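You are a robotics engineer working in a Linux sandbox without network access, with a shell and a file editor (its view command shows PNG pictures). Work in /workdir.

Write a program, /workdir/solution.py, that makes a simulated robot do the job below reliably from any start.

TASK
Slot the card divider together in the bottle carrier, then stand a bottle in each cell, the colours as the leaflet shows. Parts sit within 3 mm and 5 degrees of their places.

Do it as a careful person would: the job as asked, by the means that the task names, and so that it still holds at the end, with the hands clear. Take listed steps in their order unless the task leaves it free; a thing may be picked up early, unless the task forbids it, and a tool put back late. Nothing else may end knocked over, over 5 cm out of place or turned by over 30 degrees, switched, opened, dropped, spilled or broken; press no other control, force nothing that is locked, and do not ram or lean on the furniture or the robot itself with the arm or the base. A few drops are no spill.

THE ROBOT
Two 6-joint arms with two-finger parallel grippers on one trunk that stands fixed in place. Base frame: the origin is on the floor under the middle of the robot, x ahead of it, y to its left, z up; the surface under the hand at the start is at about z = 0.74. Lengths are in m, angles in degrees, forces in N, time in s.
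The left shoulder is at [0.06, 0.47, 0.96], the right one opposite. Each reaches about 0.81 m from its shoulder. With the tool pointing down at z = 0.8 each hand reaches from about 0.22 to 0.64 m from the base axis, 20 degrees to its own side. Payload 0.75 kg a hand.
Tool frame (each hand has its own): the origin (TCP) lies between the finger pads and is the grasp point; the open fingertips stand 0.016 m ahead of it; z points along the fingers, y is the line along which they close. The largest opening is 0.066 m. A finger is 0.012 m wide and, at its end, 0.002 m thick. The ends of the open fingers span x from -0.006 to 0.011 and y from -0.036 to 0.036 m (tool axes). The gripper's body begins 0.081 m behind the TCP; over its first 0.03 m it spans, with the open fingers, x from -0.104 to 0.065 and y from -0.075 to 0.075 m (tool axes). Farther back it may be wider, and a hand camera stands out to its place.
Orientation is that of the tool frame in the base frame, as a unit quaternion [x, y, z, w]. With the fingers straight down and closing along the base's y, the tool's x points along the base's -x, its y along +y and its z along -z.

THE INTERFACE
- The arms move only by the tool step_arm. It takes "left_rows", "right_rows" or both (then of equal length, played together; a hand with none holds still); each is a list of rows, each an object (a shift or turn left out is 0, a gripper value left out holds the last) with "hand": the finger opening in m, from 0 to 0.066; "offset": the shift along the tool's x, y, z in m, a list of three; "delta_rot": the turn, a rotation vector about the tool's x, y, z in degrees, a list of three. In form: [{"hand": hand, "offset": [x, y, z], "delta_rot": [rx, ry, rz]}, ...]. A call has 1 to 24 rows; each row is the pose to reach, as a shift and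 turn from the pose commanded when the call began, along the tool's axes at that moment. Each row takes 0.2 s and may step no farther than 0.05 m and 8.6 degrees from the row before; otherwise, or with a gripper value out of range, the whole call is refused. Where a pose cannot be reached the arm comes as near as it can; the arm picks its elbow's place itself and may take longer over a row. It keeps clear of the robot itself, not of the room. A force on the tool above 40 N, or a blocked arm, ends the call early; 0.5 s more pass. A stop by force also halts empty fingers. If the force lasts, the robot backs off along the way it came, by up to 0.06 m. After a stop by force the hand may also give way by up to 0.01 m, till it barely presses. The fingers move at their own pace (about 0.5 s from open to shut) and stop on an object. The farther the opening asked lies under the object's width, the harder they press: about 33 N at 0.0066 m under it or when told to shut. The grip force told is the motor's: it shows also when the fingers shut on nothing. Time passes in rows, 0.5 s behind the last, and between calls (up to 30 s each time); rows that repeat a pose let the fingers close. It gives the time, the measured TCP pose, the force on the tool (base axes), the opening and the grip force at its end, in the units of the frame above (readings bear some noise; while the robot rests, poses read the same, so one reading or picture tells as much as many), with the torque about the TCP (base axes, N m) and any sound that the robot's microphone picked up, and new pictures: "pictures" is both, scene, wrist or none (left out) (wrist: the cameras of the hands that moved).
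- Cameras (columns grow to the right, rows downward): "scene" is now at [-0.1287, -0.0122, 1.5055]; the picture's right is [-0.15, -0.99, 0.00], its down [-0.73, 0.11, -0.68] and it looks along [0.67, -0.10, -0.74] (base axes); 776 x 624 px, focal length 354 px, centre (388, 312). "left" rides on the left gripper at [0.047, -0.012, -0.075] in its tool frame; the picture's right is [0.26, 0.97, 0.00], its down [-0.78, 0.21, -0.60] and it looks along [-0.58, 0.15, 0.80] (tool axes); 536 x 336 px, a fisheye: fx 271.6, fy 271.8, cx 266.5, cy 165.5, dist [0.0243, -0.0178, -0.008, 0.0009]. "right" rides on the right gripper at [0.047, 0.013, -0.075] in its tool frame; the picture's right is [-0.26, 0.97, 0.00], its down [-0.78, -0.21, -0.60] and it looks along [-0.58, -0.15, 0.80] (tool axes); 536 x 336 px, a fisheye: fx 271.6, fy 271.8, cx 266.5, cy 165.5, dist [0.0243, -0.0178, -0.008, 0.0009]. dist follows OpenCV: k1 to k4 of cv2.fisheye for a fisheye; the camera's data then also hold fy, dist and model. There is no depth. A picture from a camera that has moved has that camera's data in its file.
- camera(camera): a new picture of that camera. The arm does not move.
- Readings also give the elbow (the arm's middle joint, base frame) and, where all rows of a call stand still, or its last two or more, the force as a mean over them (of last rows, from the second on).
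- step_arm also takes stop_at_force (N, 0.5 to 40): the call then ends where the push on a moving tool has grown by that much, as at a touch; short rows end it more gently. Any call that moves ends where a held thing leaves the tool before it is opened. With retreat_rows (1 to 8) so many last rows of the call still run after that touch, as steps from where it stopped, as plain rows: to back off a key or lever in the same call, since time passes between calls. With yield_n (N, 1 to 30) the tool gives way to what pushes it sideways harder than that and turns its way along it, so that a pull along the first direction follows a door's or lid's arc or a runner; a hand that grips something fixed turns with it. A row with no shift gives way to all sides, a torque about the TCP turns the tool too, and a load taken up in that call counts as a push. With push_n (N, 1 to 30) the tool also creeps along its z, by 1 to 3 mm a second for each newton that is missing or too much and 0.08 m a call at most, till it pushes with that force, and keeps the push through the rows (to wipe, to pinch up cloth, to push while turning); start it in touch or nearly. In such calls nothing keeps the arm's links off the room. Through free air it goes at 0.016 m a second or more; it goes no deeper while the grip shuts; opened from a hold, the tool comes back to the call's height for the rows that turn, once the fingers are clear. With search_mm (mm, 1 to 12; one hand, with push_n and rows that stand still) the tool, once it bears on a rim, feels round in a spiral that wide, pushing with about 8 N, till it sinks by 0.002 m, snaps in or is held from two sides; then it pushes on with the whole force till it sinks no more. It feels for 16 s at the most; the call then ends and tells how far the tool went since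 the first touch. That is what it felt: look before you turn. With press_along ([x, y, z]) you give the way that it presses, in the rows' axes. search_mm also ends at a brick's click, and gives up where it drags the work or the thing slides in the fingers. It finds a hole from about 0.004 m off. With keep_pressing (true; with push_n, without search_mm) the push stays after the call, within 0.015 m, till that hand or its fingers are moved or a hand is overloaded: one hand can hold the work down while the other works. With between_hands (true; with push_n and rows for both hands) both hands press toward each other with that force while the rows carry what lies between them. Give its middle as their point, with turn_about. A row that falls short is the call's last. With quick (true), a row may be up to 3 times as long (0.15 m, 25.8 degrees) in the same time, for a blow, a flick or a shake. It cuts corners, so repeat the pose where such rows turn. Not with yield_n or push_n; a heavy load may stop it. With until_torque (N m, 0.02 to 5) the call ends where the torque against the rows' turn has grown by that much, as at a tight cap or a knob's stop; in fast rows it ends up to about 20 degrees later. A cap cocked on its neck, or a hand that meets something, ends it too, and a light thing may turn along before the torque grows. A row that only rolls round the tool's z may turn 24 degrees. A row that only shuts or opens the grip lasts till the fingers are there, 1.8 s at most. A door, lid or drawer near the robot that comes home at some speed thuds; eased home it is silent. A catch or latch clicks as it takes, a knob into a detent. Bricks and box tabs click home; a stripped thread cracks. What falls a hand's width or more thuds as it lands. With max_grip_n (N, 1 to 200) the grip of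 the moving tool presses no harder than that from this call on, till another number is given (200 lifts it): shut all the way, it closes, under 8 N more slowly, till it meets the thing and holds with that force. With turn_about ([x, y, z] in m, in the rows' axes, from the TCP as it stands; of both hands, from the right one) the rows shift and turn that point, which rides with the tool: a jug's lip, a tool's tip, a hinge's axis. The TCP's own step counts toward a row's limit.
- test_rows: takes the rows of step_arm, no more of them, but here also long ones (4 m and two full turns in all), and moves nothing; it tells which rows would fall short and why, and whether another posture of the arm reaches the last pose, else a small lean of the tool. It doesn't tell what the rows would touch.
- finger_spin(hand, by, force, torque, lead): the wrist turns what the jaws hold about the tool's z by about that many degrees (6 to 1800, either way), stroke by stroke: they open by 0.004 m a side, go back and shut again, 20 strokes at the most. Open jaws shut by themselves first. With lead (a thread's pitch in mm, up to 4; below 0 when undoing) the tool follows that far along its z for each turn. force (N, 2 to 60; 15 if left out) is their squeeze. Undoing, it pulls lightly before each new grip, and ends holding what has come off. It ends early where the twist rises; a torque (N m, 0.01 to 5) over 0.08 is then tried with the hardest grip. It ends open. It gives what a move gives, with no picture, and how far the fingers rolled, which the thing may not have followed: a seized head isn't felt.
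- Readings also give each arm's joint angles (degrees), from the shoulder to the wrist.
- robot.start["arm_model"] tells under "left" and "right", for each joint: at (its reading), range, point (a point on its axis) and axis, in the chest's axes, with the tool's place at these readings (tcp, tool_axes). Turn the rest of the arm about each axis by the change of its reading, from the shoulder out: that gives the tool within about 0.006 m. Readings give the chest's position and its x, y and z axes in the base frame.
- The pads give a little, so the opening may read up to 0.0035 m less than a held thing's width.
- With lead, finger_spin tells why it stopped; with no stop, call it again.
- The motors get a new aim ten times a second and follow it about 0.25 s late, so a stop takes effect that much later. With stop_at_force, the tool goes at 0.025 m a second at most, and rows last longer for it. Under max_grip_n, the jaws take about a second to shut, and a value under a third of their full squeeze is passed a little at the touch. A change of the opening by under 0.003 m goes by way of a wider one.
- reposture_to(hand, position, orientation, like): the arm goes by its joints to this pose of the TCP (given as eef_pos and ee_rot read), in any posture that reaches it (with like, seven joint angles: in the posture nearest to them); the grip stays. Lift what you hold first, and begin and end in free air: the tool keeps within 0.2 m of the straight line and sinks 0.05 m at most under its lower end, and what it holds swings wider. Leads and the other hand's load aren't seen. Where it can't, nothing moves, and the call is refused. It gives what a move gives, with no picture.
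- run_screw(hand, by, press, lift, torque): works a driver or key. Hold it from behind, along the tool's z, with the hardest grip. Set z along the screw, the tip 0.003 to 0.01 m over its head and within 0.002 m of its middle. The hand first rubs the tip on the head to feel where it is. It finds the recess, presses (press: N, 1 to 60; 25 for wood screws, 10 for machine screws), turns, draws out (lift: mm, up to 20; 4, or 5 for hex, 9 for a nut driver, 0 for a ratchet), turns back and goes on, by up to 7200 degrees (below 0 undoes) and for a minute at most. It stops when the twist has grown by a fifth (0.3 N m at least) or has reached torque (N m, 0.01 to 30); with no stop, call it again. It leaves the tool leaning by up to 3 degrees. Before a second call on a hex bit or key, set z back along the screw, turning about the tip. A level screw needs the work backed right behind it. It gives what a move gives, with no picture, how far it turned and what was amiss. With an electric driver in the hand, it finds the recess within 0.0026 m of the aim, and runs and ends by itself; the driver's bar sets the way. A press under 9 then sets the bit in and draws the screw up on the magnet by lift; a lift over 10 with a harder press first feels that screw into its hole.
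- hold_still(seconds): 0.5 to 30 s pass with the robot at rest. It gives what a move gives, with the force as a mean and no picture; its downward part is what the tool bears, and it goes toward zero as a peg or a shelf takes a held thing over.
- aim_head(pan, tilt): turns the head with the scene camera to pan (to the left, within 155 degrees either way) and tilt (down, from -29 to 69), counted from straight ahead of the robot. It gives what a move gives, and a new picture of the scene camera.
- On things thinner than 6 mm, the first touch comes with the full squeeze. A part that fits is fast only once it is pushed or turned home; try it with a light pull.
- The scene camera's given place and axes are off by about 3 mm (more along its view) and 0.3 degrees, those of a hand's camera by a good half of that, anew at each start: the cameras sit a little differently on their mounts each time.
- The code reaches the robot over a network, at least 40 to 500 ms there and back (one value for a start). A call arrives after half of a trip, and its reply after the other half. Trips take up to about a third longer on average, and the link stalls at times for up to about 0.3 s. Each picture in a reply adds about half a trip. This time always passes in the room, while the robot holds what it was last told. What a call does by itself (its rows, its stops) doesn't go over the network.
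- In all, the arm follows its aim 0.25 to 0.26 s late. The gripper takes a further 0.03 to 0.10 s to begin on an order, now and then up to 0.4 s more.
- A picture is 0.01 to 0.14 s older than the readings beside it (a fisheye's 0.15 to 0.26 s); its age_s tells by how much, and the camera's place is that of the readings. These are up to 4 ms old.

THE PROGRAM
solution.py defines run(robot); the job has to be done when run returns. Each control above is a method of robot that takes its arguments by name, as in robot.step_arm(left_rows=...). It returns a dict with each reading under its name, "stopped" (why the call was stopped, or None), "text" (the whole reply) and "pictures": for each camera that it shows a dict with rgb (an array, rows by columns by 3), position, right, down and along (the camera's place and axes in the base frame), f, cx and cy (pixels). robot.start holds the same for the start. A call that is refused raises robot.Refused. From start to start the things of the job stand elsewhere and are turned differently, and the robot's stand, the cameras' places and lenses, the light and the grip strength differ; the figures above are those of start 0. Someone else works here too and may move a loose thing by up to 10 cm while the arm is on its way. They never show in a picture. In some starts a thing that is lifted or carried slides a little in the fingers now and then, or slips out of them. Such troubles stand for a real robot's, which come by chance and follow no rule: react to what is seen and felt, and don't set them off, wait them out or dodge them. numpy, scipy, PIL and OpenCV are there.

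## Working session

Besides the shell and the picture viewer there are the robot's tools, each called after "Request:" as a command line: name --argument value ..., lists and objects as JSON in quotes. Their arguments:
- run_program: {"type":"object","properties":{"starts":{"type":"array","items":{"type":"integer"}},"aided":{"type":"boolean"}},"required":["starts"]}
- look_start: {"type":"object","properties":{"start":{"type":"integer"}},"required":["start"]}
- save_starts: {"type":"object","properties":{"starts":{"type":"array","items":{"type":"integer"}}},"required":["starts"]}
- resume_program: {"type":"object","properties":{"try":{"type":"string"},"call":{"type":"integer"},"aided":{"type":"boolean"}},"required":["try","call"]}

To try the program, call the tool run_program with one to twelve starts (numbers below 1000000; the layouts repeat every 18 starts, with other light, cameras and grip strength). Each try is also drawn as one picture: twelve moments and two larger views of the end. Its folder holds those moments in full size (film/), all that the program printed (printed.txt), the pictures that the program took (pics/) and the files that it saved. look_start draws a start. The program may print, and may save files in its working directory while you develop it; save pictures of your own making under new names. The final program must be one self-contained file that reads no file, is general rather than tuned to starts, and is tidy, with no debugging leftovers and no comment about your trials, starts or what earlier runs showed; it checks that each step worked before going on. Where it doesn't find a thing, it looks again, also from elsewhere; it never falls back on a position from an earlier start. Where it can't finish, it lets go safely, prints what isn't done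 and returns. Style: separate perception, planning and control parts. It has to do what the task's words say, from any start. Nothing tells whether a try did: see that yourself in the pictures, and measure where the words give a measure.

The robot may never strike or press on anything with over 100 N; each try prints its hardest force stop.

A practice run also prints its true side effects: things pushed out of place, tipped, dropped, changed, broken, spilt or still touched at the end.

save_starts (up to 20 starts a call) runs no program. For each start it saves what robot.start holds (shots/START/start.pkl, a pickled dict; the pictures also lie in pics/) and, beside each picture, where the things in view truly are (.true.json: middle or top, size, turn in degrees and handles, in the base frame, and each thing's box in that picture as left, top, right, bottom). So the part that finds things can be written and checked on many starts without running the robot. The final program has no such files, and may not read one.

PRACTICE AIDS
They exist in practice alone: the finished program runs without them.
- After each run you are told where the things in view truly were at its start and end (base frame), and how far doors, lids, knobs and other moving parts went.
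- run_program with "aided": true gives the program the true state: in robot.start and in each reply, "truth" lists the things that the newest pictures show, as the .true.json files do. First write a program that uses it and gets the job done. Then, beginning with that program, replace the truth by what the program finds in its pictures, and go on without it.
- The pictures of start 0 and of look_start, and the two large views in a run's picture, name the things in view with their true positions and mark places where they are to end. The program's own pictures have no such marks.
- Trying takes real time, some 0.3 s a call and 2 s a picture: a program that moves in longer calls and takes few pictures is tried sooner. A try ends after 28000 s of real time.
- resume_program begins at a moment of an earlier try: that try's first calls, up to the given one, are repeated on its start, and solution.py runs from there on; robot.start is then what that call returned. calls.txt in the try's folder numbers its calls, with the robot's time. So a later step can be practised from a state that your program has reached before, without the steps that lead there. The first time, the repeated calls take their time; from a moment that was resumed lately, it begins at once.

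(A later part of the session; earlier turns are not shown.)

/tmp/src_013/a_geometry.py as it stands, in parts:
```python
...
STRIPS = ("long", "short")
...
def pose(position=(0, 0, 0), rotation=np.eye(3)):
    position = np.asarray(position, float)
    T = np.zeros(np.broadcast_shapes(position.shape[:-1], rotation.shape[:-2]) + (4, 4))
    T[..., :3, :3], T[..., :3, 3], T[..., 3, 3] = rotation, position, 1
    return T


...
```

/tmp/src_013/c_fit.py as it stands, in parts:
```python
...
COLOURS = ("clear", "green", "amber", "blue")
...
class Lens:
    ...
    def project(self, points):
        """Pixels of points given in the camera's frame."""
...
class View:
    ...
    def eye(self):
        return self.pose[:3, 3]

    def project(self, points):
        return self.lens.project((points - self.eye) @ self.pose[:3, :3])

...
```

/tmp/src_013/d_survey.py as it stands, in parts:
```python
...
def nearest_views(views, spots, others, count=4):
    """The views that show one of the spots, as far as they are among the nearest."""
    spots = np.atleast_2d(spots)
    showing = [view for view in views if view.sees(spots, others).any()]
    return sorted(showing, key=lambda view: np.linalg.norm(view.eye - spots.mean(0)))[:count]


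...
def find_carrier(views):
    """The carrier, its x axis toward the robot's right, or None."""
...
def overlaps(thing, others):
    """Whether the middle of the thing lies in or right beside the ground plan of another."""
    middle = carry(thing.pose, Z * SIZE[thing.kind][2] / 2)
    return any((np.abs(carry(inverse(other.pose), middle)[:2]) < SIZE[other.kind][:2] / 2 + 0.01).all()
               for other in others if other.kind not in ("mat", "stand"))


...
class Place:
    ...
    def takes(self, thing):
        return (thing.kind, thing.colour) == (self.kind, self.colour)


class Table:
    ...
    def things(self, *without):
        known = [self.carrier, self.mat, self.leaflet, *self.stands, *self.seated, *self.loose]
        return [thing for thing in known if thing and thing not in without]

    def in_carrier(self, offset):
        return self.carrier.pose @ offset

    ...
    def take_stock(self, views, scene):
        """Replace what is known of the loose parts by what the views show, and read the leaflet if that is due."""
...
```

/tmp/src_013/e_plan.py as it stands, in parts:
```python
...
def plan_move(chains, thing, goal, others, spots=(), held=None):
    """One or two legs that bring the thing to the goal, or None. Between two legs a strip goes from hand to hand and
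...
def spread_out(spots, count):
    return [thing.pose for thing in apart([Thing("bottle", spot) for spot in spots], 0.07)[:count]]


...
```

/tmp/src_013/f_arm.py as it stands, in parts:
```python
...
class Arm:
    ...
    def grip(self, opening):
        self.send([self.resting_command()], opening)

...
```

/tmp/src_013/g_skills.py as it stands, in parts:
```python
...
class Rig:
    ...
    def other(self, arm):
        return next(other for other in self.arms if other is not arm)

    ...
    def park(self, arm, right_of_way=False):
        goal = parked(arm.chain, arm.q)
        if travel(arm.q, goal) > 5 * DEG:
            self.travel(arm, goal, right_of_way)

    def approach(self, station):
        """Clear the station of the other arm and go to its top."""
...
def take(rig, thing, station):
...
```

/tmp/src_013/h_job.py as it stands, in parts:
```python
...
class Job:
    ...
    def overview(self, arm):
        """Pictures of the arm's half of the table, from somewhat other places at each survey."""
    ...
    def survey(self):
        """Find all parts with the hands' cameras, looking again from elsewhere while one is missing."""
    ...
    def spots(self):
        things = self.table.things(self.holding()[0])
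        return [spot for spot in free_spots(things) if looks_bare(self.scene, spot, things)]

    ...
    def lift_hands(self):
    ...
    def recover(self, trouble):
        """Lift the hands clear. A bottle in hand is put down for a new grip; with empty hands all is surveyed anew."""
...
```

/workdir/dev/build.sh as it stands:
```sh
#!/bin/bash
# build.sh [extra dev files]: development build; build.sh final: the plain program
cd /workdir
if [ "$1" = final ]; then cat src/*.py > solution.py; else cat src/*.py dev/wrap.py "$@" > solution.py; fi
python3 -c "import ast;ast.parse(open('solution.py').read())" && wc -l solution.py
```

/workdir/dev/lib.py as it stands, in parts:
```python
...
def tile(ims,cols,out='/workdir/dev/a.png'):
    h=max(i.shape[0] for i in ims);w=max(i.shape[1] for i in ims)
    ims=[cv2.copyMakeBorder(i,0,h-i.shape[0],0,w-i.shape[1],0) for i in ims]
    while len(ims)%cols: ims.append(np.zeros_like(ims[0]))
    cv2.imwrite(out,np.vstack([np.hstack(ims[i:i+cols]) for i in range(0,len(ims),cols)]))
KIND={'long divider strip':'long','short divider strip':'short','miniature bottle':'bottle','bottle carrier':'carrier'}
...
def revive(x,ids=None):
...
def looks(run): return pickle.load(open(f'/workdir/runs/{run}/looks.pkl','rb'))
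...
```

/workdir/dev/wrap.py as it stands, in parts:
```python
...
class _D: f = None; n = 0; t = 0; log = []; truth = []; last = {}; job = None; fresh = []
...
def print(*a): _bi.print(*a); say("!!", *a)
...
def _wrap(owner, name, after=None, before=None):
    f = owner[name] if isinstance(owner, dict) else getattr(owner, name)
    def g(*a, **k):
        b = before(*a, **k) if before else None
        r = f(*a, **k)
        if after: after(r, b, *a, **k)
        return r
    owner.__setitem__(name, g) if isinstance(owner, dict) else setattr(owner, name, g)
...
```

```bash
cd /workdir && cat > dev/x/drop.py <<'EOF'
# dev only: lets go of chosen loads on their way, to practise the recovery
class _Drop: rng = None; takes = 0; doomed = lambda thing: False; left = None
def _took(r, b, arm, thing, *a, **k):
    _Drop.left = None
    if not overlaps(thing, [_D.job.table.carrier]) and _Drop.doomed(thing): _Drop.left = int(_Drop.rng.integers(7, 26)) + 7 * (thing.kind in STRIPS)
_wrap(globals(), "close_on", _took)
class _Dropper:
    def __init__(s, r): s.r, s.start, s.Refused = r, r.start, r.Refused
    def __getattr__(s, name): return getattr(s.r, name)
    def step_arm(s, **k):
        key = next(a for a in k if a.endswith("_rows")); rows = k[key]; arm = _D.job.rig.arms[key[0] == "r"]
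        if not arm.load or _Drop.left is None: return s.r.step_arm(**k)
        if _Drop.left >= len(rows): _Drop.left -= len(rows); return s.r.step_arm(**k)
        rows = rows[:min(_Drop.left, 19) + 1]; _Drop.left = None
        rows = rows[:-1] + [dict(rows[-1], hand=min(arm.opening + 0.008, .066))] * 3 + [dict(rows[-1], hand=0.0)]
        return dict(s.r.step_arm(**{key: rows}), stopped="dev drop")
_run3 = run
def run(robot, *a):
    _Drop.rng = np.random.default_rng(int(abs(sum(robot.start["left_eef_pos"]) + 7 * sum(robot.start["pictures"]["scene"]["position"])) * 1e5))
    _run3(_Dropper(robot) if not a else robot, *a)
EOF
cat > dev/x/scatter.py <<'EOF'
def _work(job):
    rig, table = job.rig, job.table
    job.recover(None); job.survey(); _Drop.doomed = lambda t: True; rng = np.random.default_rng(int(abs(table.loose[-1].pose[0, 3]) * 1e3))
    first = lambda kind, colour="": [t for t in table.loose if (t.kind, t.colour) == (kind, colour)]
    parts = [rng.choice(first("bottle", c)) for c in COLOURS] + first("short")[:rng.integers(1, 3)] + first("long")
    for part in parts:
        try:
            for arm in rig.arms: arm.chain.slack = np.eye(4)
            place = next(p for p in table.places if p.takes(part))
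            legs = plan_move([a.chain for a in rig.arms], part, table.in_carrier(place.offset), table.things(part), spread_out(job.spots(), 6))
            if legs: take(rig, part, legs[0].start); arm = rig.approach(legs[0].end); arm.grip(.03); arm.grip(0)
        except Trouble as e: print(part.name, e)
        job.lift_hands()
    job.find_carrier(); views = []
    for arm in reversed(rig.arms):
        rig.park(rig.other(arm), right_of_way=True); views += job.overview(arm)
    table.take_stock(views, job.scene)
Job.work = _work
EOF
dev/build.sh dev/x/drop.py dev/x/scatter.py
```

```text
2150 solution.py
```

Request:
run_program --starts '[34,35,36,37,38,39,40,42,43,44]' --aided true

```text
start 34: the program ran to its end; ended at 329 s after 178 calls; force stops 0; side effects: mini blue was dropped, not set down; mini clear was dropped, not set down; mini green was dropped, not set down; mini brown was dropped, not set down; picture: runs/014_start34/film.png
truly, at the start (base frame, m): long divider strip middle [0.59, 0.28, 0.781], turned -90.0 degrees; short divider strip middle [0.45, 0.2, 0.781], turned 0.0 degrees; short divider strip middle [0.45, 0.27, 0.781], turned 0.0 degrees; short divider strip middle [0.45, 0.34, 0.781], turned 0.0 degrees; miniature bottle middle [0.577, 0.08, 0.809], turned 77.0 degrees; miniature bottle middle [0.545, -0.503, 0.809], turned -25.0 degrees; miniature bottle middle [0.452, -0.551, 0.809], turned -74.0 degrees; miniature bottle middle [0.642, -0.195, 0.809], turned 69.0 degrees; miniature bottle middle [0.56, -0.253, 0.809], turned -34.0 degrees; miniature bottle middle [0.383, -0.254, 0.809], turned 126.0 degrees; miniature bottle middle [0.237, -0.274, 0.809], turned -14.0 degrees; miniature bottle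 middle [0.624, -0.065, 0.809], turned 20.0 degrees; bottle carrier middle [0.465, 0.0, 0.769], turned -90.0 degrees
truly, at the end (base frame, m): long divider strip middle [0.548, 0.178, 0.743], turned -81.0 degrees; short divider strip middle [0.459, -0.028, 0.798], turned -15.0 degrees; short divider strip middle [0.444, 0.27, 0.781], turned 0.0 degrees; short divider strip middle [0.45, 0.34, 0.781], turned 0.0 degrees; miniature bottle middle [0.59, -0.032, 0.762], turned 114.0 degrees; miniature bottle middle [0.545, -0.503, 0.809], turned -25.0 degrees; miniature bottle middle [0.452, -0.551, 0.809], turned -74.0 degrees; miniature bottle middle [0.488, 0.059, 0.79], turned 8.0 degrees; miniature bottle middle [0.56, -0.253, 0.809], turned -34.0 degrees; miniature bottle middle [0.5, -0.248, 0.762], turned -155.0 degrees; miniature bottle middle [0.445, 0.012, 0.767], turned 0.0 degrees; miniature bottle middle [0.624, -0.065, 0.809], turned 20.0 degrees
clear bottle the left arm stopped: dev drop
amber bottle the right arm stopped: dev drop
blue bottle the right arm stopped: dev drop
short strip the left arm stopped: dev drop
long strip the left arm stopped: dev drop
Not done: nothing sits in the long grooves, middle slot, right slot, left slot, back cell 2, back cell 3, back cell 1, back cell 4, front cell 2, front cell 3, front cell 1, front cell 4.

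start 35: the program ran to its end; ended at 325 s after 160 calls; force stops 0; side effects: mini blue was dropped, not set down; mini clear was dropped, not set down; mini brown was dropped, not set down; mini green was dropped, not set down; picture: runs/014_start35/film.png
truly, at the start (base frame, m): long divider strip middle [0.64, 0.28, 0.781], turned -90.0 degrees; short divider strip middle [0.5, 0.2, 0.781], turned 0.0 degrees; short divider strip middle [0.5, 0.27, 0.781], turned 0.0 degrees; short divider strip middle [0.5, 0.34, 0.781], turned 0.0 degrees; miniature bottle middle [0.649, -0.026, 0.809], turned -48.0 degrees; miniature bottle middle [0.624, -0.476, 0.809], turned -143.0 degrees; miniature bottle middle [0.357, -0.009, 0.809], turned 47.0 degrees; miniature bottle middle [0.496, -0.294, 0.809], turned 13.0 degrees; miniature bottle middle [0.598, -0.314, 0.809], turned 173.0 degrees; miniature bottle middle [0.546, -0.199, 0.809], turned 113.0 degrees; miniature bottle middle [0.341, -0.31, 0.809], turned 108.0 degrees; miniature bottle middle [0.647, 0.052, 0.809], turned -17.0 degrees; bottle carrier middle [0.515, 0.0, 0.769], turned -90.0 degrees
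truly, at the end (base frame, m): long divider strip middle [0.683, 0.282, 0.752], turned -89.0 degrees; short divider strip middle [0.5, 0.2, 0.781], turned 0.0 degrees; short divider strip middle [0.5, 0.27, 0.781], turned 0.0 degrees; short divider strip middle [0.5, 0.34, 0.781], turned 0.0 degrees; miniature bottle middle [0.496, -0.075, 0.8], turned -68.0 degrees; miniature bottle middle [0.624, -0.476, 0.809], turned -143.0 degrees; miniature bottle middle [0.357, -0.009, 0.809], turned 47.0 degrees; miniature bottle middle [0.581, -0.248, 0.762], turned 117.0 degrees; miniature bottle middle [0.625, -0.323, 0.809], turned 170.0 degrees; miniature bottle middle [0.621, -0.143, 0.762], turned 149.0 degrees; miniature bottle middle [0.338, -0.31, 0.809], turned 109.0 degrees; miniature bottle middle [0.647, 0.052, 0.809], turned -17.0 degrees
clear bottle the right arm stopped: dev drop
green bottle the right arm stopped: dev drop
amber bottle the right arm stopped: dev drop
blue bottle the right arm stopped: dev drop
long strip the left arm stopped: dev drop
Not done: nothing sits in the long grooves, middle slot, right slot, left slot, back cell 2, back cell 3, back cell 1, back cell 4, front cell 2, front cell 3, front cell 1, front cell 4.

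start 36: the program ran to its end; ended at 404 s after 192 calls; force stops 0; side effects: mini clear was dropped, not set down; mini green was dropped, not set down; mini brown was dropped, not set down; picture: runs/014_start36/film.png
truly, at the start (base frame, m): long divider strip middle [0.59, 0.28, 0.781], turned -90.0 degrees; short divider strip middle [0.45, 0.2, 0.781], turned 0.0 degrees; short divider strip middle [0.45, 0.27, 0.781], turned 0.0 degrees; short divider strip middle [0.45, 0.34, 0.781], turned 0.0 degrees; miniature bottle middle [0.623, -0.017, 0.809], turned 0.0 degrees; miniature bottle middle [0.443, -0.308, 0.809], turned -84.0 degrees; miniature bottle middle [0.475, -0.397, 0.809], turned -82.0 degrees; miniature bottle middle [0.536, -0.238, 0.809], turned -70.0 degrees; miniature bottle middle [0.635, -0.168, 0.809], turned 117.0 degrees; miniature bottle middle [0.262, -0.214, 0.809], turned 23.0 degrees; miniature bottle middle [0.356, -0.423, 0.809], turned -129.0 degrees; miniature bottle middle [0.292, -0.337, 0.809], turned 124.0 degrees; bottle carrier middle [0.465, 0.0, 0.769], turned -90.0 degrees
truly, at the end (base frame, m): long divider strip middle [0.586, 0.246, 0.797], turned -90.0 degrees; short divider strip middle [0.451, 0.239, 0.759], turned 0.0 degrees; short divider strip middle [0.441, -0.035, 0.796], turned -59.0 degrees; short divider strip middle [0.45, 0.34, 0.781], turned 0.0 degrees; miniature bottle middle [0.623, -0.017, 0.809], turned 0.0 degrees; miniature bottle middle [0.451, 0.015, 0.767], turned -159.0 degrees; miniature bottle middle [0.594, -0.103, 0.762], turned -14.0 degrees; miniature bottle middle [0.536, -0.238, 0.809], turned -70.0 degrees; miniature bottle middle [0.635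, -0.168, 0.809], turned 117.0 degrees; miniature bottle middle [0.324, -0.305, 0.762], turned -130.0 degrees; miniature bottle middle [0.417, -0.267, 0.762], turned -98.0 degrees; miniature bottle middle [0.292, -0.337, 0.809], turned 124.0 degrees
green bottle the right arm stopped: dev drop
amber bottle the right arm stopped: dev drop
blue bottle the right arm stopped: dev drop
short strip the left arm stopped: dev drop
short strip the left arm stopped: dev drop
long strip the left arm stopped: dev drop
Not done: nothing sits in the long grooves, middle slot, right slot, left slot, back cell 2, back cell 3, back cell 1, back cell 4, front cell 2, front cell 3, front cell 1, front cell 4.

start 37: the program ran to its end; ended at 353 s after 189 calls; force stops 0; side effects: mini brown was dropped, not set down; mini blue was dropped, not set down; mini green was dropped, not set down; picture: runs/014_start37/film.png
truly, at the start (base frame, m): long divider strip middle [0.59, 0.28, 0.781], turned -90.0 degrees; short divider strip middle [0.45, 0.2, 0.781], turned 0.0 degrees; short divider strip middle [0.45, 0.27, 0.781], turned 0.0 degrees; short divider strip middle [0.45, 0.34, 0.781], turned 0.0 degrees; miniature bottle middle [0.588, -0.142, 0.809], turned -107.0 degrees; miniature bottle middle [0.33, -0.125, 0.809], turned -29.0 degrees; miniature bottle middle [0.419, -0.223, 0.809], turned 77.0 degrees; miniature bottle middle [0.596, -0.074, 0.809], turned -4.0 degrees; miniature bottle middle [0.384, -0.506, 0.809], turned -108.0 degrees; miniature bottle middle [0.4, -0.383, 0.809], turned 31.0 degrees; miniature bottle middle [0.54, -0.284, 0.809], turned 173.0 degrees; miniature bottle middle [0.498, -0.191, 0.809], turned 0.0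 degrees; bottle carrier middle [0.465, 0.0, 0.769], turned -90.0 degrees; leaflet middle [0.77, 0.066, 0.873], turned -82.0 degrees
truly, at the end (base frame, m): long divider strip middle [0.628, 0.28, 0.769], turned -91.0 degrees; short divider strip middle [0.474, 0.149, 0.752], turned 2.0 degrees; short divider strip middle [0.45, 0.269, 0.781], turned 0.0 degrees; short divider strip middle [0.464, 0.322, 0.759], turned 165.0 degrees; miniature bottle middle [0.587, -0.144, 0.809], turned -107.0 degrees; miniature bottle middle [0.33, -0.125, 0.809], turned -29.0 degrees; miniature bottle middle [0.48, -0.068, 0.789], turned 53.0 degrees; miniature bottle middle [0.584, -0.085, 0.809], turned 12.0 degrees; miniature bottle middle [0.384, -0.506, 0.809], turned -108.0 degrees; miniature bottle middle [0.612, 0.059, 0.762], turned 96.0 degrees; miniature bottle middle [0.54, -0.284, 0.809], turned 173.0 degrees; miniature bottle middle [0.629, -0.032, 0.762], turned 75.0 degrees
clear bottle the right arm stopped: dev drop
green bottle the right arm stopped: dev drop
amber bottle the right arm stopped: dev drop
blue bottle the right arm stopped: dev drop
short strip the left arm stopped: dev drop
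short strip the left arm stopped: dev drop
long strip the left arm stopped: dev drop
Not done: nothing sits in the long grooves, middle slot, right slot, left slot, back cell 2, back cell 3, back cell 1, back cell 4, front cell 2, front cell 3, front cell 1, front cell 4.

start 38: the program ran to its end; ended at 335 s after 159 calls; force stops 0; side effects: mini clear was dropped, not set down; mini brown was dropped, not set down; mini green was dropped, not set down; picture: runs/014_start38/film.png
truly, at the start (base frame, m): long divider strip middle [0.64, 0.23, 0.781], turned -90.0 degrees; short divider strip middle [0.5, 0.15, 0.781], turned 0.0 degrees; short divider strip middle [0.5, 0.22, 0.781], turned 0.0 degrees; short divider strip middle [0.5, 0.29, 0.781], turned 0.0 degrees; miniature bottle middle [0.307, -0.08, 0.809], turned -123.0 degrees; miniature bottle middle [0.31, -0.488, 0.809], turned 117.0 degrees; miniature bottle middle [0.445, -0.258, 0.809], turned 84.0 degrees; miniature bottle middle [0.255, -0.311, 0.809], turned 91.0 degrees; miniature bottle middle [0.383, -0.018, 0.809], turned 80.0 degrees; miniature bottle middle [0.566, -0.45, 0.809], turned 98.0 degrees; miniature bottle middle [0.521, -0.55, 0.809], turned 82.0 degrees; miniature bottle middle [0.655, 0.011, 0.809], turned 137.0 degrees; bottle carrier middle [0.515, -0.05, 0.769], turned -90.0 degrees
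truly, at the end (base frame, m): long divider strip middle [0.683, 0.231, 0.752], turned -90.0 degrees; short divider strip middle [0.5, 0.15, 0.781], turned 0.0 degrees; short divider strip middle [0.5, 0.22, 0.781], turned 0.0 degrees; short divider strip middle [0.5, 0.29, 0.781], turned 0.0 degrees; miniature bottle middle [0.307, -0.08, 0.809], turned -123.0 degrees; miniature bottle middle [0.509, -0.331, 0.809], turned 130.0 degrees; miniature bottle middle [0.445, -0.258, 0.809], turned 84.0 degrees; miniature bottle middle [0.288, -0.224, 0.762], turned 158.0 degrees; miniature bottle middle [0.383, -0.018, 0.809], turned 80.0 degrees; miniature bottle middle [0.605, -0.313, 0.809], turned 122.0 degrees; miniature bottle middle [0.52, -0.551, 0.809], turned 81.0 degrees; miniature bottle middle [0.655, 0.011, 0.809], turned 137.0 degrees
clear bottle the right arm stopped: dev drop
green bottle the right arm stopped: dev drop
amber bottle the right arm stopped: dev drop
blue bottle the right arm stopped: dev drop
long strip the left arm stopped: dev drop
Not done: nothing sits in the long grooves, middle slot, right slot, left slot, back cell 2, back cell 3, back cell 1, back cell 4, front cell 2, front cell 3, front cell 1, front cell 4.

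start 39: the program ran to its end; ended at 366 s after 193 calls; force stops 0; side effects: mini clear was dropped, not set down; mini brown was dropped, not set down; mini green was dropped, not set down; mini blue was dropped, not set down; picture: runs/014_start39/film.png
truly, at the start (base frame, m): long divider strip middle [0.59, 0.28, 0.781], turned -90.0 degrees; short divider strip middle [0.45, 0.2, 0.781], turned 0.0 degrees; short divider strip middle [0.45, 0.27, 0.781], turned 0.0 degrees; short divider strip middle [0.45, 0.34, 0.781], turned 0.0 degrees; miniature bottle middle [0.281, 0.02, 0.809], turned 177.0 degrees; miniature bottle middle [0.455, -0.331, 0.809], turned -168.0 degrees; miniature bottle middle [0.49, -0.503, 0.809], turned 80.0 degrees; miniature bottle middle [0.56, -0.439, 0.809], turned -155.0 degrees; miniature bottle middle [0.283, -0.373, 0.809], turned 108.0 degrees; miniature bottle middle [0.546, -0.342, 0.809], turned 28.0 degrees; miniature bottle middle [0.582, -0.206, 0.809], turned -82.0 degrees; miniature bottle middle [0.359, -0.199, 0.809], turned -75.0 degrees; bottle carrier middle [0.465, 0.0, 0.769], turned -90.0 degrees
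truly, at the end (base frame, m): long divider strip middle [0.584, 0.015, 0.773], turned -59.0 degrees; short divider strip middle [0.459, -0.017, 0.798], turned 45.0 degrees; short divider strip middle [0.45, 0.272, 0.781], turned 0.0 degrees; short divider strip middle [0.532, 0.184, 0.741], turned 84.0 degrees; miniature bottle middle [0.322, -0.159, 0.762], turned 121.0 degrees; miniature bottle middle [0.455, -0.331, 0.809], turned -168.0 degrees; miniature bottle middle [0.489, -0.504, 0.809], turned 79.0 degrees; miniature bottle middle [0.56, -0.439, 0.809], turned -155.0 degrees; miniature bottle middle [0.283, -0.373, 0.809], turned 108.0 degrees; miniature bottle middle [0.547, -0.337, 0.809], turned 27.0 degrees; miniature bottle middle [0.481, -0.182, 0.762], turned -105.0 degrees; miniature bottle middle [0.359, -0.199, 0.809], turned -75.0 degrees
clear bottle the right arm stopped: dev drop
green bottle the right arm stopped: dev drop
amber bottle the right arm stopped: dev drop
blue bottle the right arm stopped: dev drop
short strip the left arm stopped: dev drop
short strip the left arm stopped: dev drop
long strip the left arm stopped: dev drop
Not done: nothing sits in the long grooves, middle slot, right slot, left slot, back cell 2, back cell 3, back cell 1, back cell 4, front cell 2, front cell 3, front cell 1, front cell 4.

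start 40: the program ran to its end; ended at 341 s after 172 calls; force stops 0; side effects: mini brown is still touched; mini brown was dropped, not set down; mini clear was dropped, not set down; mini green was dropped, not set down; mini blue was dropped, not set down; picture: runs/014_start40/film.png
truly, at the start (base frame, m): long divider strip middle [0.59, 0.28, 0.781], turned -90.0 degrees; short divider strip middle [0.45, 0.2, 0.781], turned 0.0 degrees; short divider strip middle [0.45, 0.27, 0.781], turned 0.0 degrees; short divider strip middle [0.45, 0.34, 0.781], turned 0.0 degrees; miniature bottle middle [0.299, -0.018, 0.809], turned -102.0 degrees; miniature bottle middle [0.313, -0.328, 0.809], turned 128.0 degrees; miniature bottle middle [0.435, -0.36, 0.809], turned 16.0 degrees; miniature bottle middle [0.426, -0.251, 0.809], turned 110.0 degrees; miniature bottle middle [0.212, -0.419, 0.809], turned -114.0 degrees; miniature bottle middle [0.512, -0.224, 0.809], turned 56.0 degrees; miniature bottle middle [0.591, -0.222, 0.809], turned 41.0 degrees; miniature bottle middle [0.601, -0.087, 0.809], turned -92.0 degrees; bottle carrier middle [0.465, 0.0, 0.769], turned -90.0 degrees
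truly, at the end (base frame, m): long divider strip middle [0.546, 0.281, 0.752], turned -90.0 degrees; short divider strip middle [0.455, 0.145, 0.743], turned 1.0 degrees; short divider strip middle [0.45, 0.27, 0.781], turned 0.0 degrees; short divider strip middle [0.45, 0.34, 0.781], turned 0.0 degrees; miniature bottle middle [0.299, -0.018, 0.809], turned -102.0 degrees; miniature bottle middle [0.419, -0.318, 0.762], turned 95.0 degrees; miniature bottle middle [0.435, -0.36, 0.809], turned 16.0 degrees; miniature bottle middle [0.446, -0.027, 0.8], turned 166.0 degrees; miniature bottle middle [0.212, -0.405, 0.762], turned -161.0 degrees; miniature bottle middle [0.512, -0.224, 0.809], turned 56.0 degrees; miniature bottle middle [0.591, -0.222, 0.809], turned 41.0 degrees; miniature bottle middle [0.619, -0.069, 0.762], turned -133.0 degrees
clear bottle the right arm stopped: dev drop
green bottle the right arm stopped: dev drop
amber bottle the right arm stopped: dev drop
blue bottle the right arm stopped: dev drop
short strip the left arm stopped: dev drop
long strip the left arm stopped: dev drop
Not done: nothing sits in the long grooves, middle slot, right slot, left slot, back cell 2, back cell 3, back cell 1, back cell 4, front cell 2, front cell 3, front cell 1, front cell 4.

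start 42: the program ran to its end; ended at 331 s after 178 calls; force stops 0; side effects: mini green was dropped, not set down; mini blue was dropped, not set down; mini clear was dropped, not set down; mini brown was dropped, not set down; picture: runs/014_start42/film.png
truly, at the start (base frame, m): long divider strip middle [0.69, 0.28, 0.781], turned -90.0 degrees; short divider strip middle [0.55, 0.2, 0.781], turned 0.0 degrees; short divider strip middle [0.55, 0.27, 0.781], turned 0.0 degrees; short divider strip middle [0.55, 0.34, 0.781], turned 0.0 degrees; miniature bottle middle [0.556, -0.206, 0.809], turned -174.0 degrees; miniature bottle middle [0.616, -0.328, 0.809], turned -87.0 degrees; miniature bottle middle [0.672, -0.222, 0.809], turned -26.0 degrees; miniature bottle middle [0.436, -0.442, 0.809], turned 102.0 degrees; miniature bottle middle [0.511, -0.284, 0.809], turned 70.0 degrees; miniature bottle middle [0.615, -0.418, 0.809], turned 66.0 degrees; miniature bottle middle [0.4, -0.188, 0.809], turned 161.0 degrees; miniature bottle middle [0.485, 0.152, 0.809], turned -35.0 degrees; bottle carrier middle [0.565, 0.0, 0.769], turned -90.0 degrees
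truly, at the end (base frame, m): long divider strip middle [0.69, 0.28, 0.781], turned -90.0 degrees; short divider strip middle [0.381, 0.01, 0.741], turned -156.0 degrees; short divider strip middle [0.567, 0.008, 0.829], turned -1.0 degrees; short divider strip middle [0.55, 0.34, 0.781], turned 0.0 degrees; miniature bottle middle [0.556, -0.206, 0.809], turned -174.0 degrees; miniature bottle middle [0.611, -0.318, 0.762], turned -9.0 degrees; miniature bottle middle [0.672, -0.222, 0.809], turned -26.0 degrees; miniature bottle middle [0.491, -0.386, 0.809], turned 113.0 degrees; miniature bottle middle [0.517, -0.284, 0.809], turned 69.0 degrees; miniature bottle middle [0.615, -0.418, 0.809], turned 66.0 degrees; miniature bottle middle [0.4, -0.188, 0.809], turned 161.0 degrees; miniature bottle middle [0.55, -0.015, 0.767], turned -9.0 degrees
clear bottle the right arm stopped: dev drop
green bottle the right arm stopped: dev drop
amber bottle the right arm stopped: dev drop
blue bottle the left arm stopped: dev drop
short strip the left arm stopped: dev drop
short strip the left arm stopped: dev drop
Not done: nothing sits in the long grooves, middle slot, right slot, left slot, back cell 2, back cell 3, back cell 1, back cell 4, front cell 2, front cell 3, front cell 1, front cell 4.

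start 43: the program ran to its end; ended at 353 s after 173 calls; force stops 0; side effects: mini clear was dropped, not set down; mini brown was dropped, not set down; mini blue was dropped, not set down; mini green was dropped, not set down; picture: runs/014_start43/film.png
truly, at the start (base frame, m): long divider strip middle [0.64, 0.23, 0.781], turned -90.0 degrees; short divider strip middle [0.5, 0.15, 0.781], turned 0.0 degrees; short divider strip middle [0.5, 0.22, 0.781], turned 0.0 degrees; short divider strip middle [0.5, 0.29, 0.781], turned 0.0 degrees; miniature bottle middle [0.249, -0.348, 0.809], turned -130.0 degrees; miniature bottle middle [0.572, -0.562, 0.809], turned 137.0 degrees; miniature bottle middle [0.324, -0.54, 0.809], turned 123.0 degrees; miniature bottle middle [0.626, -0.171, 0.809], turned -13.0 degrees; miniature bottle middle [0.391, -0.132, 0.809], turned -117.0 degrees; miniature bottle middle [0.595, -0.369, 0.809], turned -168.0 degrees; miniature bottle middle [0.448, -0.258, 0.809], turned 130.0 degrees; miniature bottle middle [0.305, -0.227, 0.809], turned -77.0 degrees; bottle carrier middle [0.515, -0.05, 0.769], turned -90.0 degrees
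truly, at the end (base frame, m): long divider strip middle [0.596, 0.123, 0.743], turned -74.0 degrees; short divider strip middle [0.497, 0.15, 0.781], turned -1.0 degrees; short divider strip middle [0.496, 0.222, 0.781], turned 0.0 degrees; short divider strip middle [0.5, 0.29, 0.781], turned 0.0 degrees; miniature bottle middle [0.383, -0.247, 0.762], turned 136.0 degrees; miniature bottle middle [0.572, -0.562, 0.809], turned 137.0 degrees; miniature bottle middle [0.358, -0.531, 0.809], turned 126.0 degrees; miniature bottle middle [0.626, -0.171, 0.809], turned -13.0 degrees; miniature bottle middle [0.391, -0.131, 0.809], turned -116.0 degrees; miniature bottle middle [0.595, -0.369, 0.809], turned -168.0 degrees; miniature bottle middle [0.448, -0.258, 0.809], turned 130.0 degrees; miniature bottle middle [0.536, 0.018, 0.815], turned -129.0 degrees
clear bottle the right arm stopped: dev drop
green bottle the right arm stopped: dev drop
amber bottle the right arm stopped: dev drop
blue bottle the right arm stopped: dev drop
short strip the left arm stopped: dev drop
long strip the left arm stopped: dev drop
Not done: nothing sits in the long grooves, middle slot, right slot, left slot, back cell 2, back cell 3, back cell 1, back cell 4, front cell 2, front cell 3, front cell 1, front cell 4.

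start 44: the program ran to its end; ended at 339 s after 179 calls; force stops 0; side effects: mini blue was dropped, not set down; mini brown was dropped, not set down; mini green was dropped, not set down; picture: runs/014_start44/film.png
truly, at the start (base frame, m): long divider strip middle [0.59, 0.18, 0.781], turned -90.0 degrees; short divider strip middle [0.45, 0.1, 0.781], turned 0.0 degrees; short divider strip middle [0.45, 0.17, 0.781], turned 0.0 degrees; short divider strip middle [0.45, 0.24, 0.781], turned 0.0 degrees; miniature bottle middle [0.285, -0.098, 0.809], turned 90.0 degrees; miniature bottle middle [0.357, -0.344, 0.809], turned -5.0 degrees; miniature bottle middle [0.553, -0.518, 0.809], turned 11.0 degrees; miniature bottle middle [0.587, -0.322, 0.809], turned -165.0 degrees; miniature bottle middle [0.591, -0.238, 0.809], turned 85.0 degrees; miniature bottle middle [0.462, -0.426, 0.809], turned -119.0 degrees; miniature bottle middle [0.713, -0.407, 0.809], turned -46.0 degrees; miniature bottle middle [0.354, 0.022, 0.809], turned 102.0 degrees; bottle carrier middle [0.465, -0.1, 0.769], turned -90.0 degrees
truly, at the end (base frame, m): long divider strip middle [0.572, 0.097, 0.781], turned -90.0 degrees; short divider strip middle [0.45, 0.098, 0.781], turned 0.0 degrees; short divider strip middle [0.443, 0.164, 0.759], turned 58.0 degrees; short divider strip middle [0.45, 0.24, 0.781], turned 0.0 degrees; miniature bottle middle [0.444, -0.078, 0.767], turned -5.0 degrees; miniature bottle middle [0.357, -0.344, 0.809], turned -5.0 degrees; miniature bottle middle [0.553, -0.518, 0.809], turned 11.0 degrees; miniature bottle middle [0.488, -0.121, 0.815], turned -146.0 degrees; miniature bottle middle [0.614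, -0.147, 0.762], turned 164.0 degrees; miniature bottle middle [0.462, -0.426, 0.809], turned -119.0 degrees; miniature bottle middle [0.575, -0.297, 0.762], turned -112.0 degrees; miniature bottle middle [0.354, 0.022, 0.809], turned 102.0 degrees
clear bottle the right arm stopped: dev drop
amber bottle the right arm stopped: dev drop
blue bottle the right arm stopped: dev drop
short strip the left arm stopped: dev drop
long strip the left arm stopped: dev drop
Not done: nothing sits in the long grooves, middle slot, right slot, left slot, back cell 2, back cell 3, back cell 1, back cell 4, front cell 2, front cell 3, front cell 1, front cell 4.
```

```bash
cd /workdir && export OMP_NUM_THREADS=1 && (python3 dev/replay.py runs/014_start3[4-8] > /tmp/r1.txt 2>&1 & python3 dev/replay.py runs/014_start39 runs/014_start4* > /tmp/r2.txt 2>&1; wait); cat /tmp/r1.txt /tmp/r2.txt; cd dev; python3 - <<'EOF'
from lib import *
ims=[]
for r in sorted(glob.glob('/workdir/runs/014_*')):
    f=sorted(glob.glob(r+'/pics/*scene.png'))[-1]
    im=cv2.imread(f)[170:400,130:630];im=cv2.resize(im,None,fx=1.25,fy=1.25,interpolation=cv2.INTER_CUBIC);cv2.putText(im,r[-2:],(5,15),0,.5,(0,255,255));ims.append(im)
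tile(ims,2)
EOF
```

```text
runs/014_start34 40 []
runs/014_start35 38 []
runs/014_start36 42 []
runs/014_start37 42 []
runs/014_start38 38 []
runs/014_start39 42 []
runs/014_start40 40 []
runs/014_start42 40 []
runs/014_start43 40 []
runs/014_start44 40 []
```

View /workdir/dev/a.png

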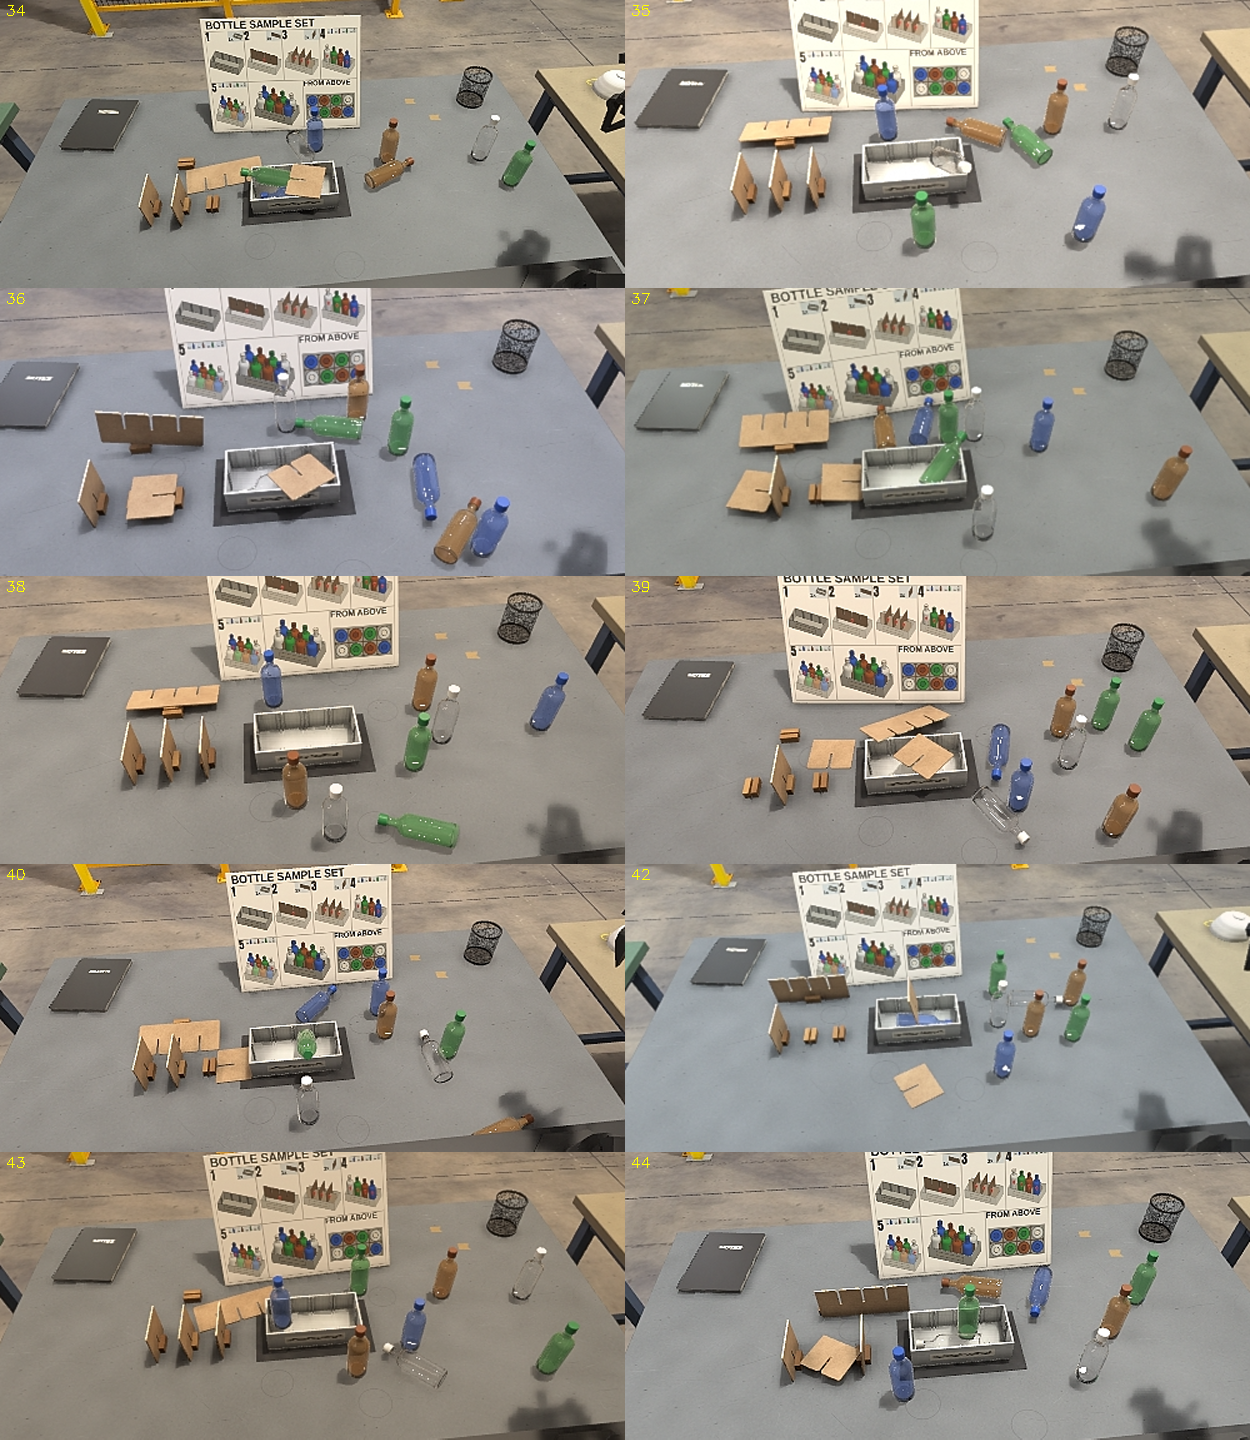

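```bash
cd /workdir/dev && cat >> lib.py <<'EOF'
def last_survey(run):
    e=[e for e in looks(run) if e['what']=='parts'][-1]
    views,others,scene=revive(e['args']);log=pickle.load(open(f'/workdir/runs/{run}/log.pkl','rb'))[1][:e['n']];truth={}
    k=max(i for i,c in enumerate(log) if c[0]=='aim_head')
    for t in [t for c in log[k:] if isinstance(c[2],dict) for t in c[2].get('truth') or []]:
        if t['name'] in KIND and 'carr' not in t['name']:
            truth={k:v for k,v in truth.items() if v['name']!=t['name'] or np.linalg.norm(np.subtract(k,t['centre']))>.015};truth[tuple(t['centre'])]=t
    return views,others,scene,list(truth.values())
EOF
OMP_NUM_THREADS=1 python3 - <<'EOF'
from lib import *
ims=[]
for run,c in (('014_start39',(.322,-.159,.762)),('014_start40',(.419,-.318,.762)),('014_start42',(.611,-.318,.762)),('014_start43',(.383,-.247,.762)),('014_start42',(.381,.01,.741)),('014_start34',(.548,.178,.743))):
    views,others,scene,truth=last_survey(run);c=np.array(c)
    if not ims:print([t for t in truth if t['tilt']>10][:3])
    for v in nearest_views(views,c,others,2):
        u=v.project(c);im=cv2.getRectSubPix(cv2.imread(v.file),(170,150),tuple(map(float,u)));ims.append(cv2.resize(im,None,fx=2,fy=2,interpolation=cv2.INTER_CUBIC))
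tile(ims,4)
EOF
```

```text
[{'name': 'long divider strip', 'centre': [0.584, 0.015, 0.773], 'size': [0.196, 0.003, 0.082], 'yaw': -59.0, 'tilt': 72, 'foot_top_z': [0.739, 0.806]}, {'name': 'short divider strip', 'centre': [0.459, -0.017, 0.798], 'size': [0.096, 0.003, 0.082], 'yaw': 45.0, 'tilt': 90, 'foot_top_z': [0.797, 0.8]}, {'name': 'short divider strip', 'centre': [0.532, 0.184, 0.741], 'size': [0.096, 0.003, 0.082], 'yaw': 84.0, 'tilt': 90, 'foot_top_z': [0.74, 0.743]}]
```

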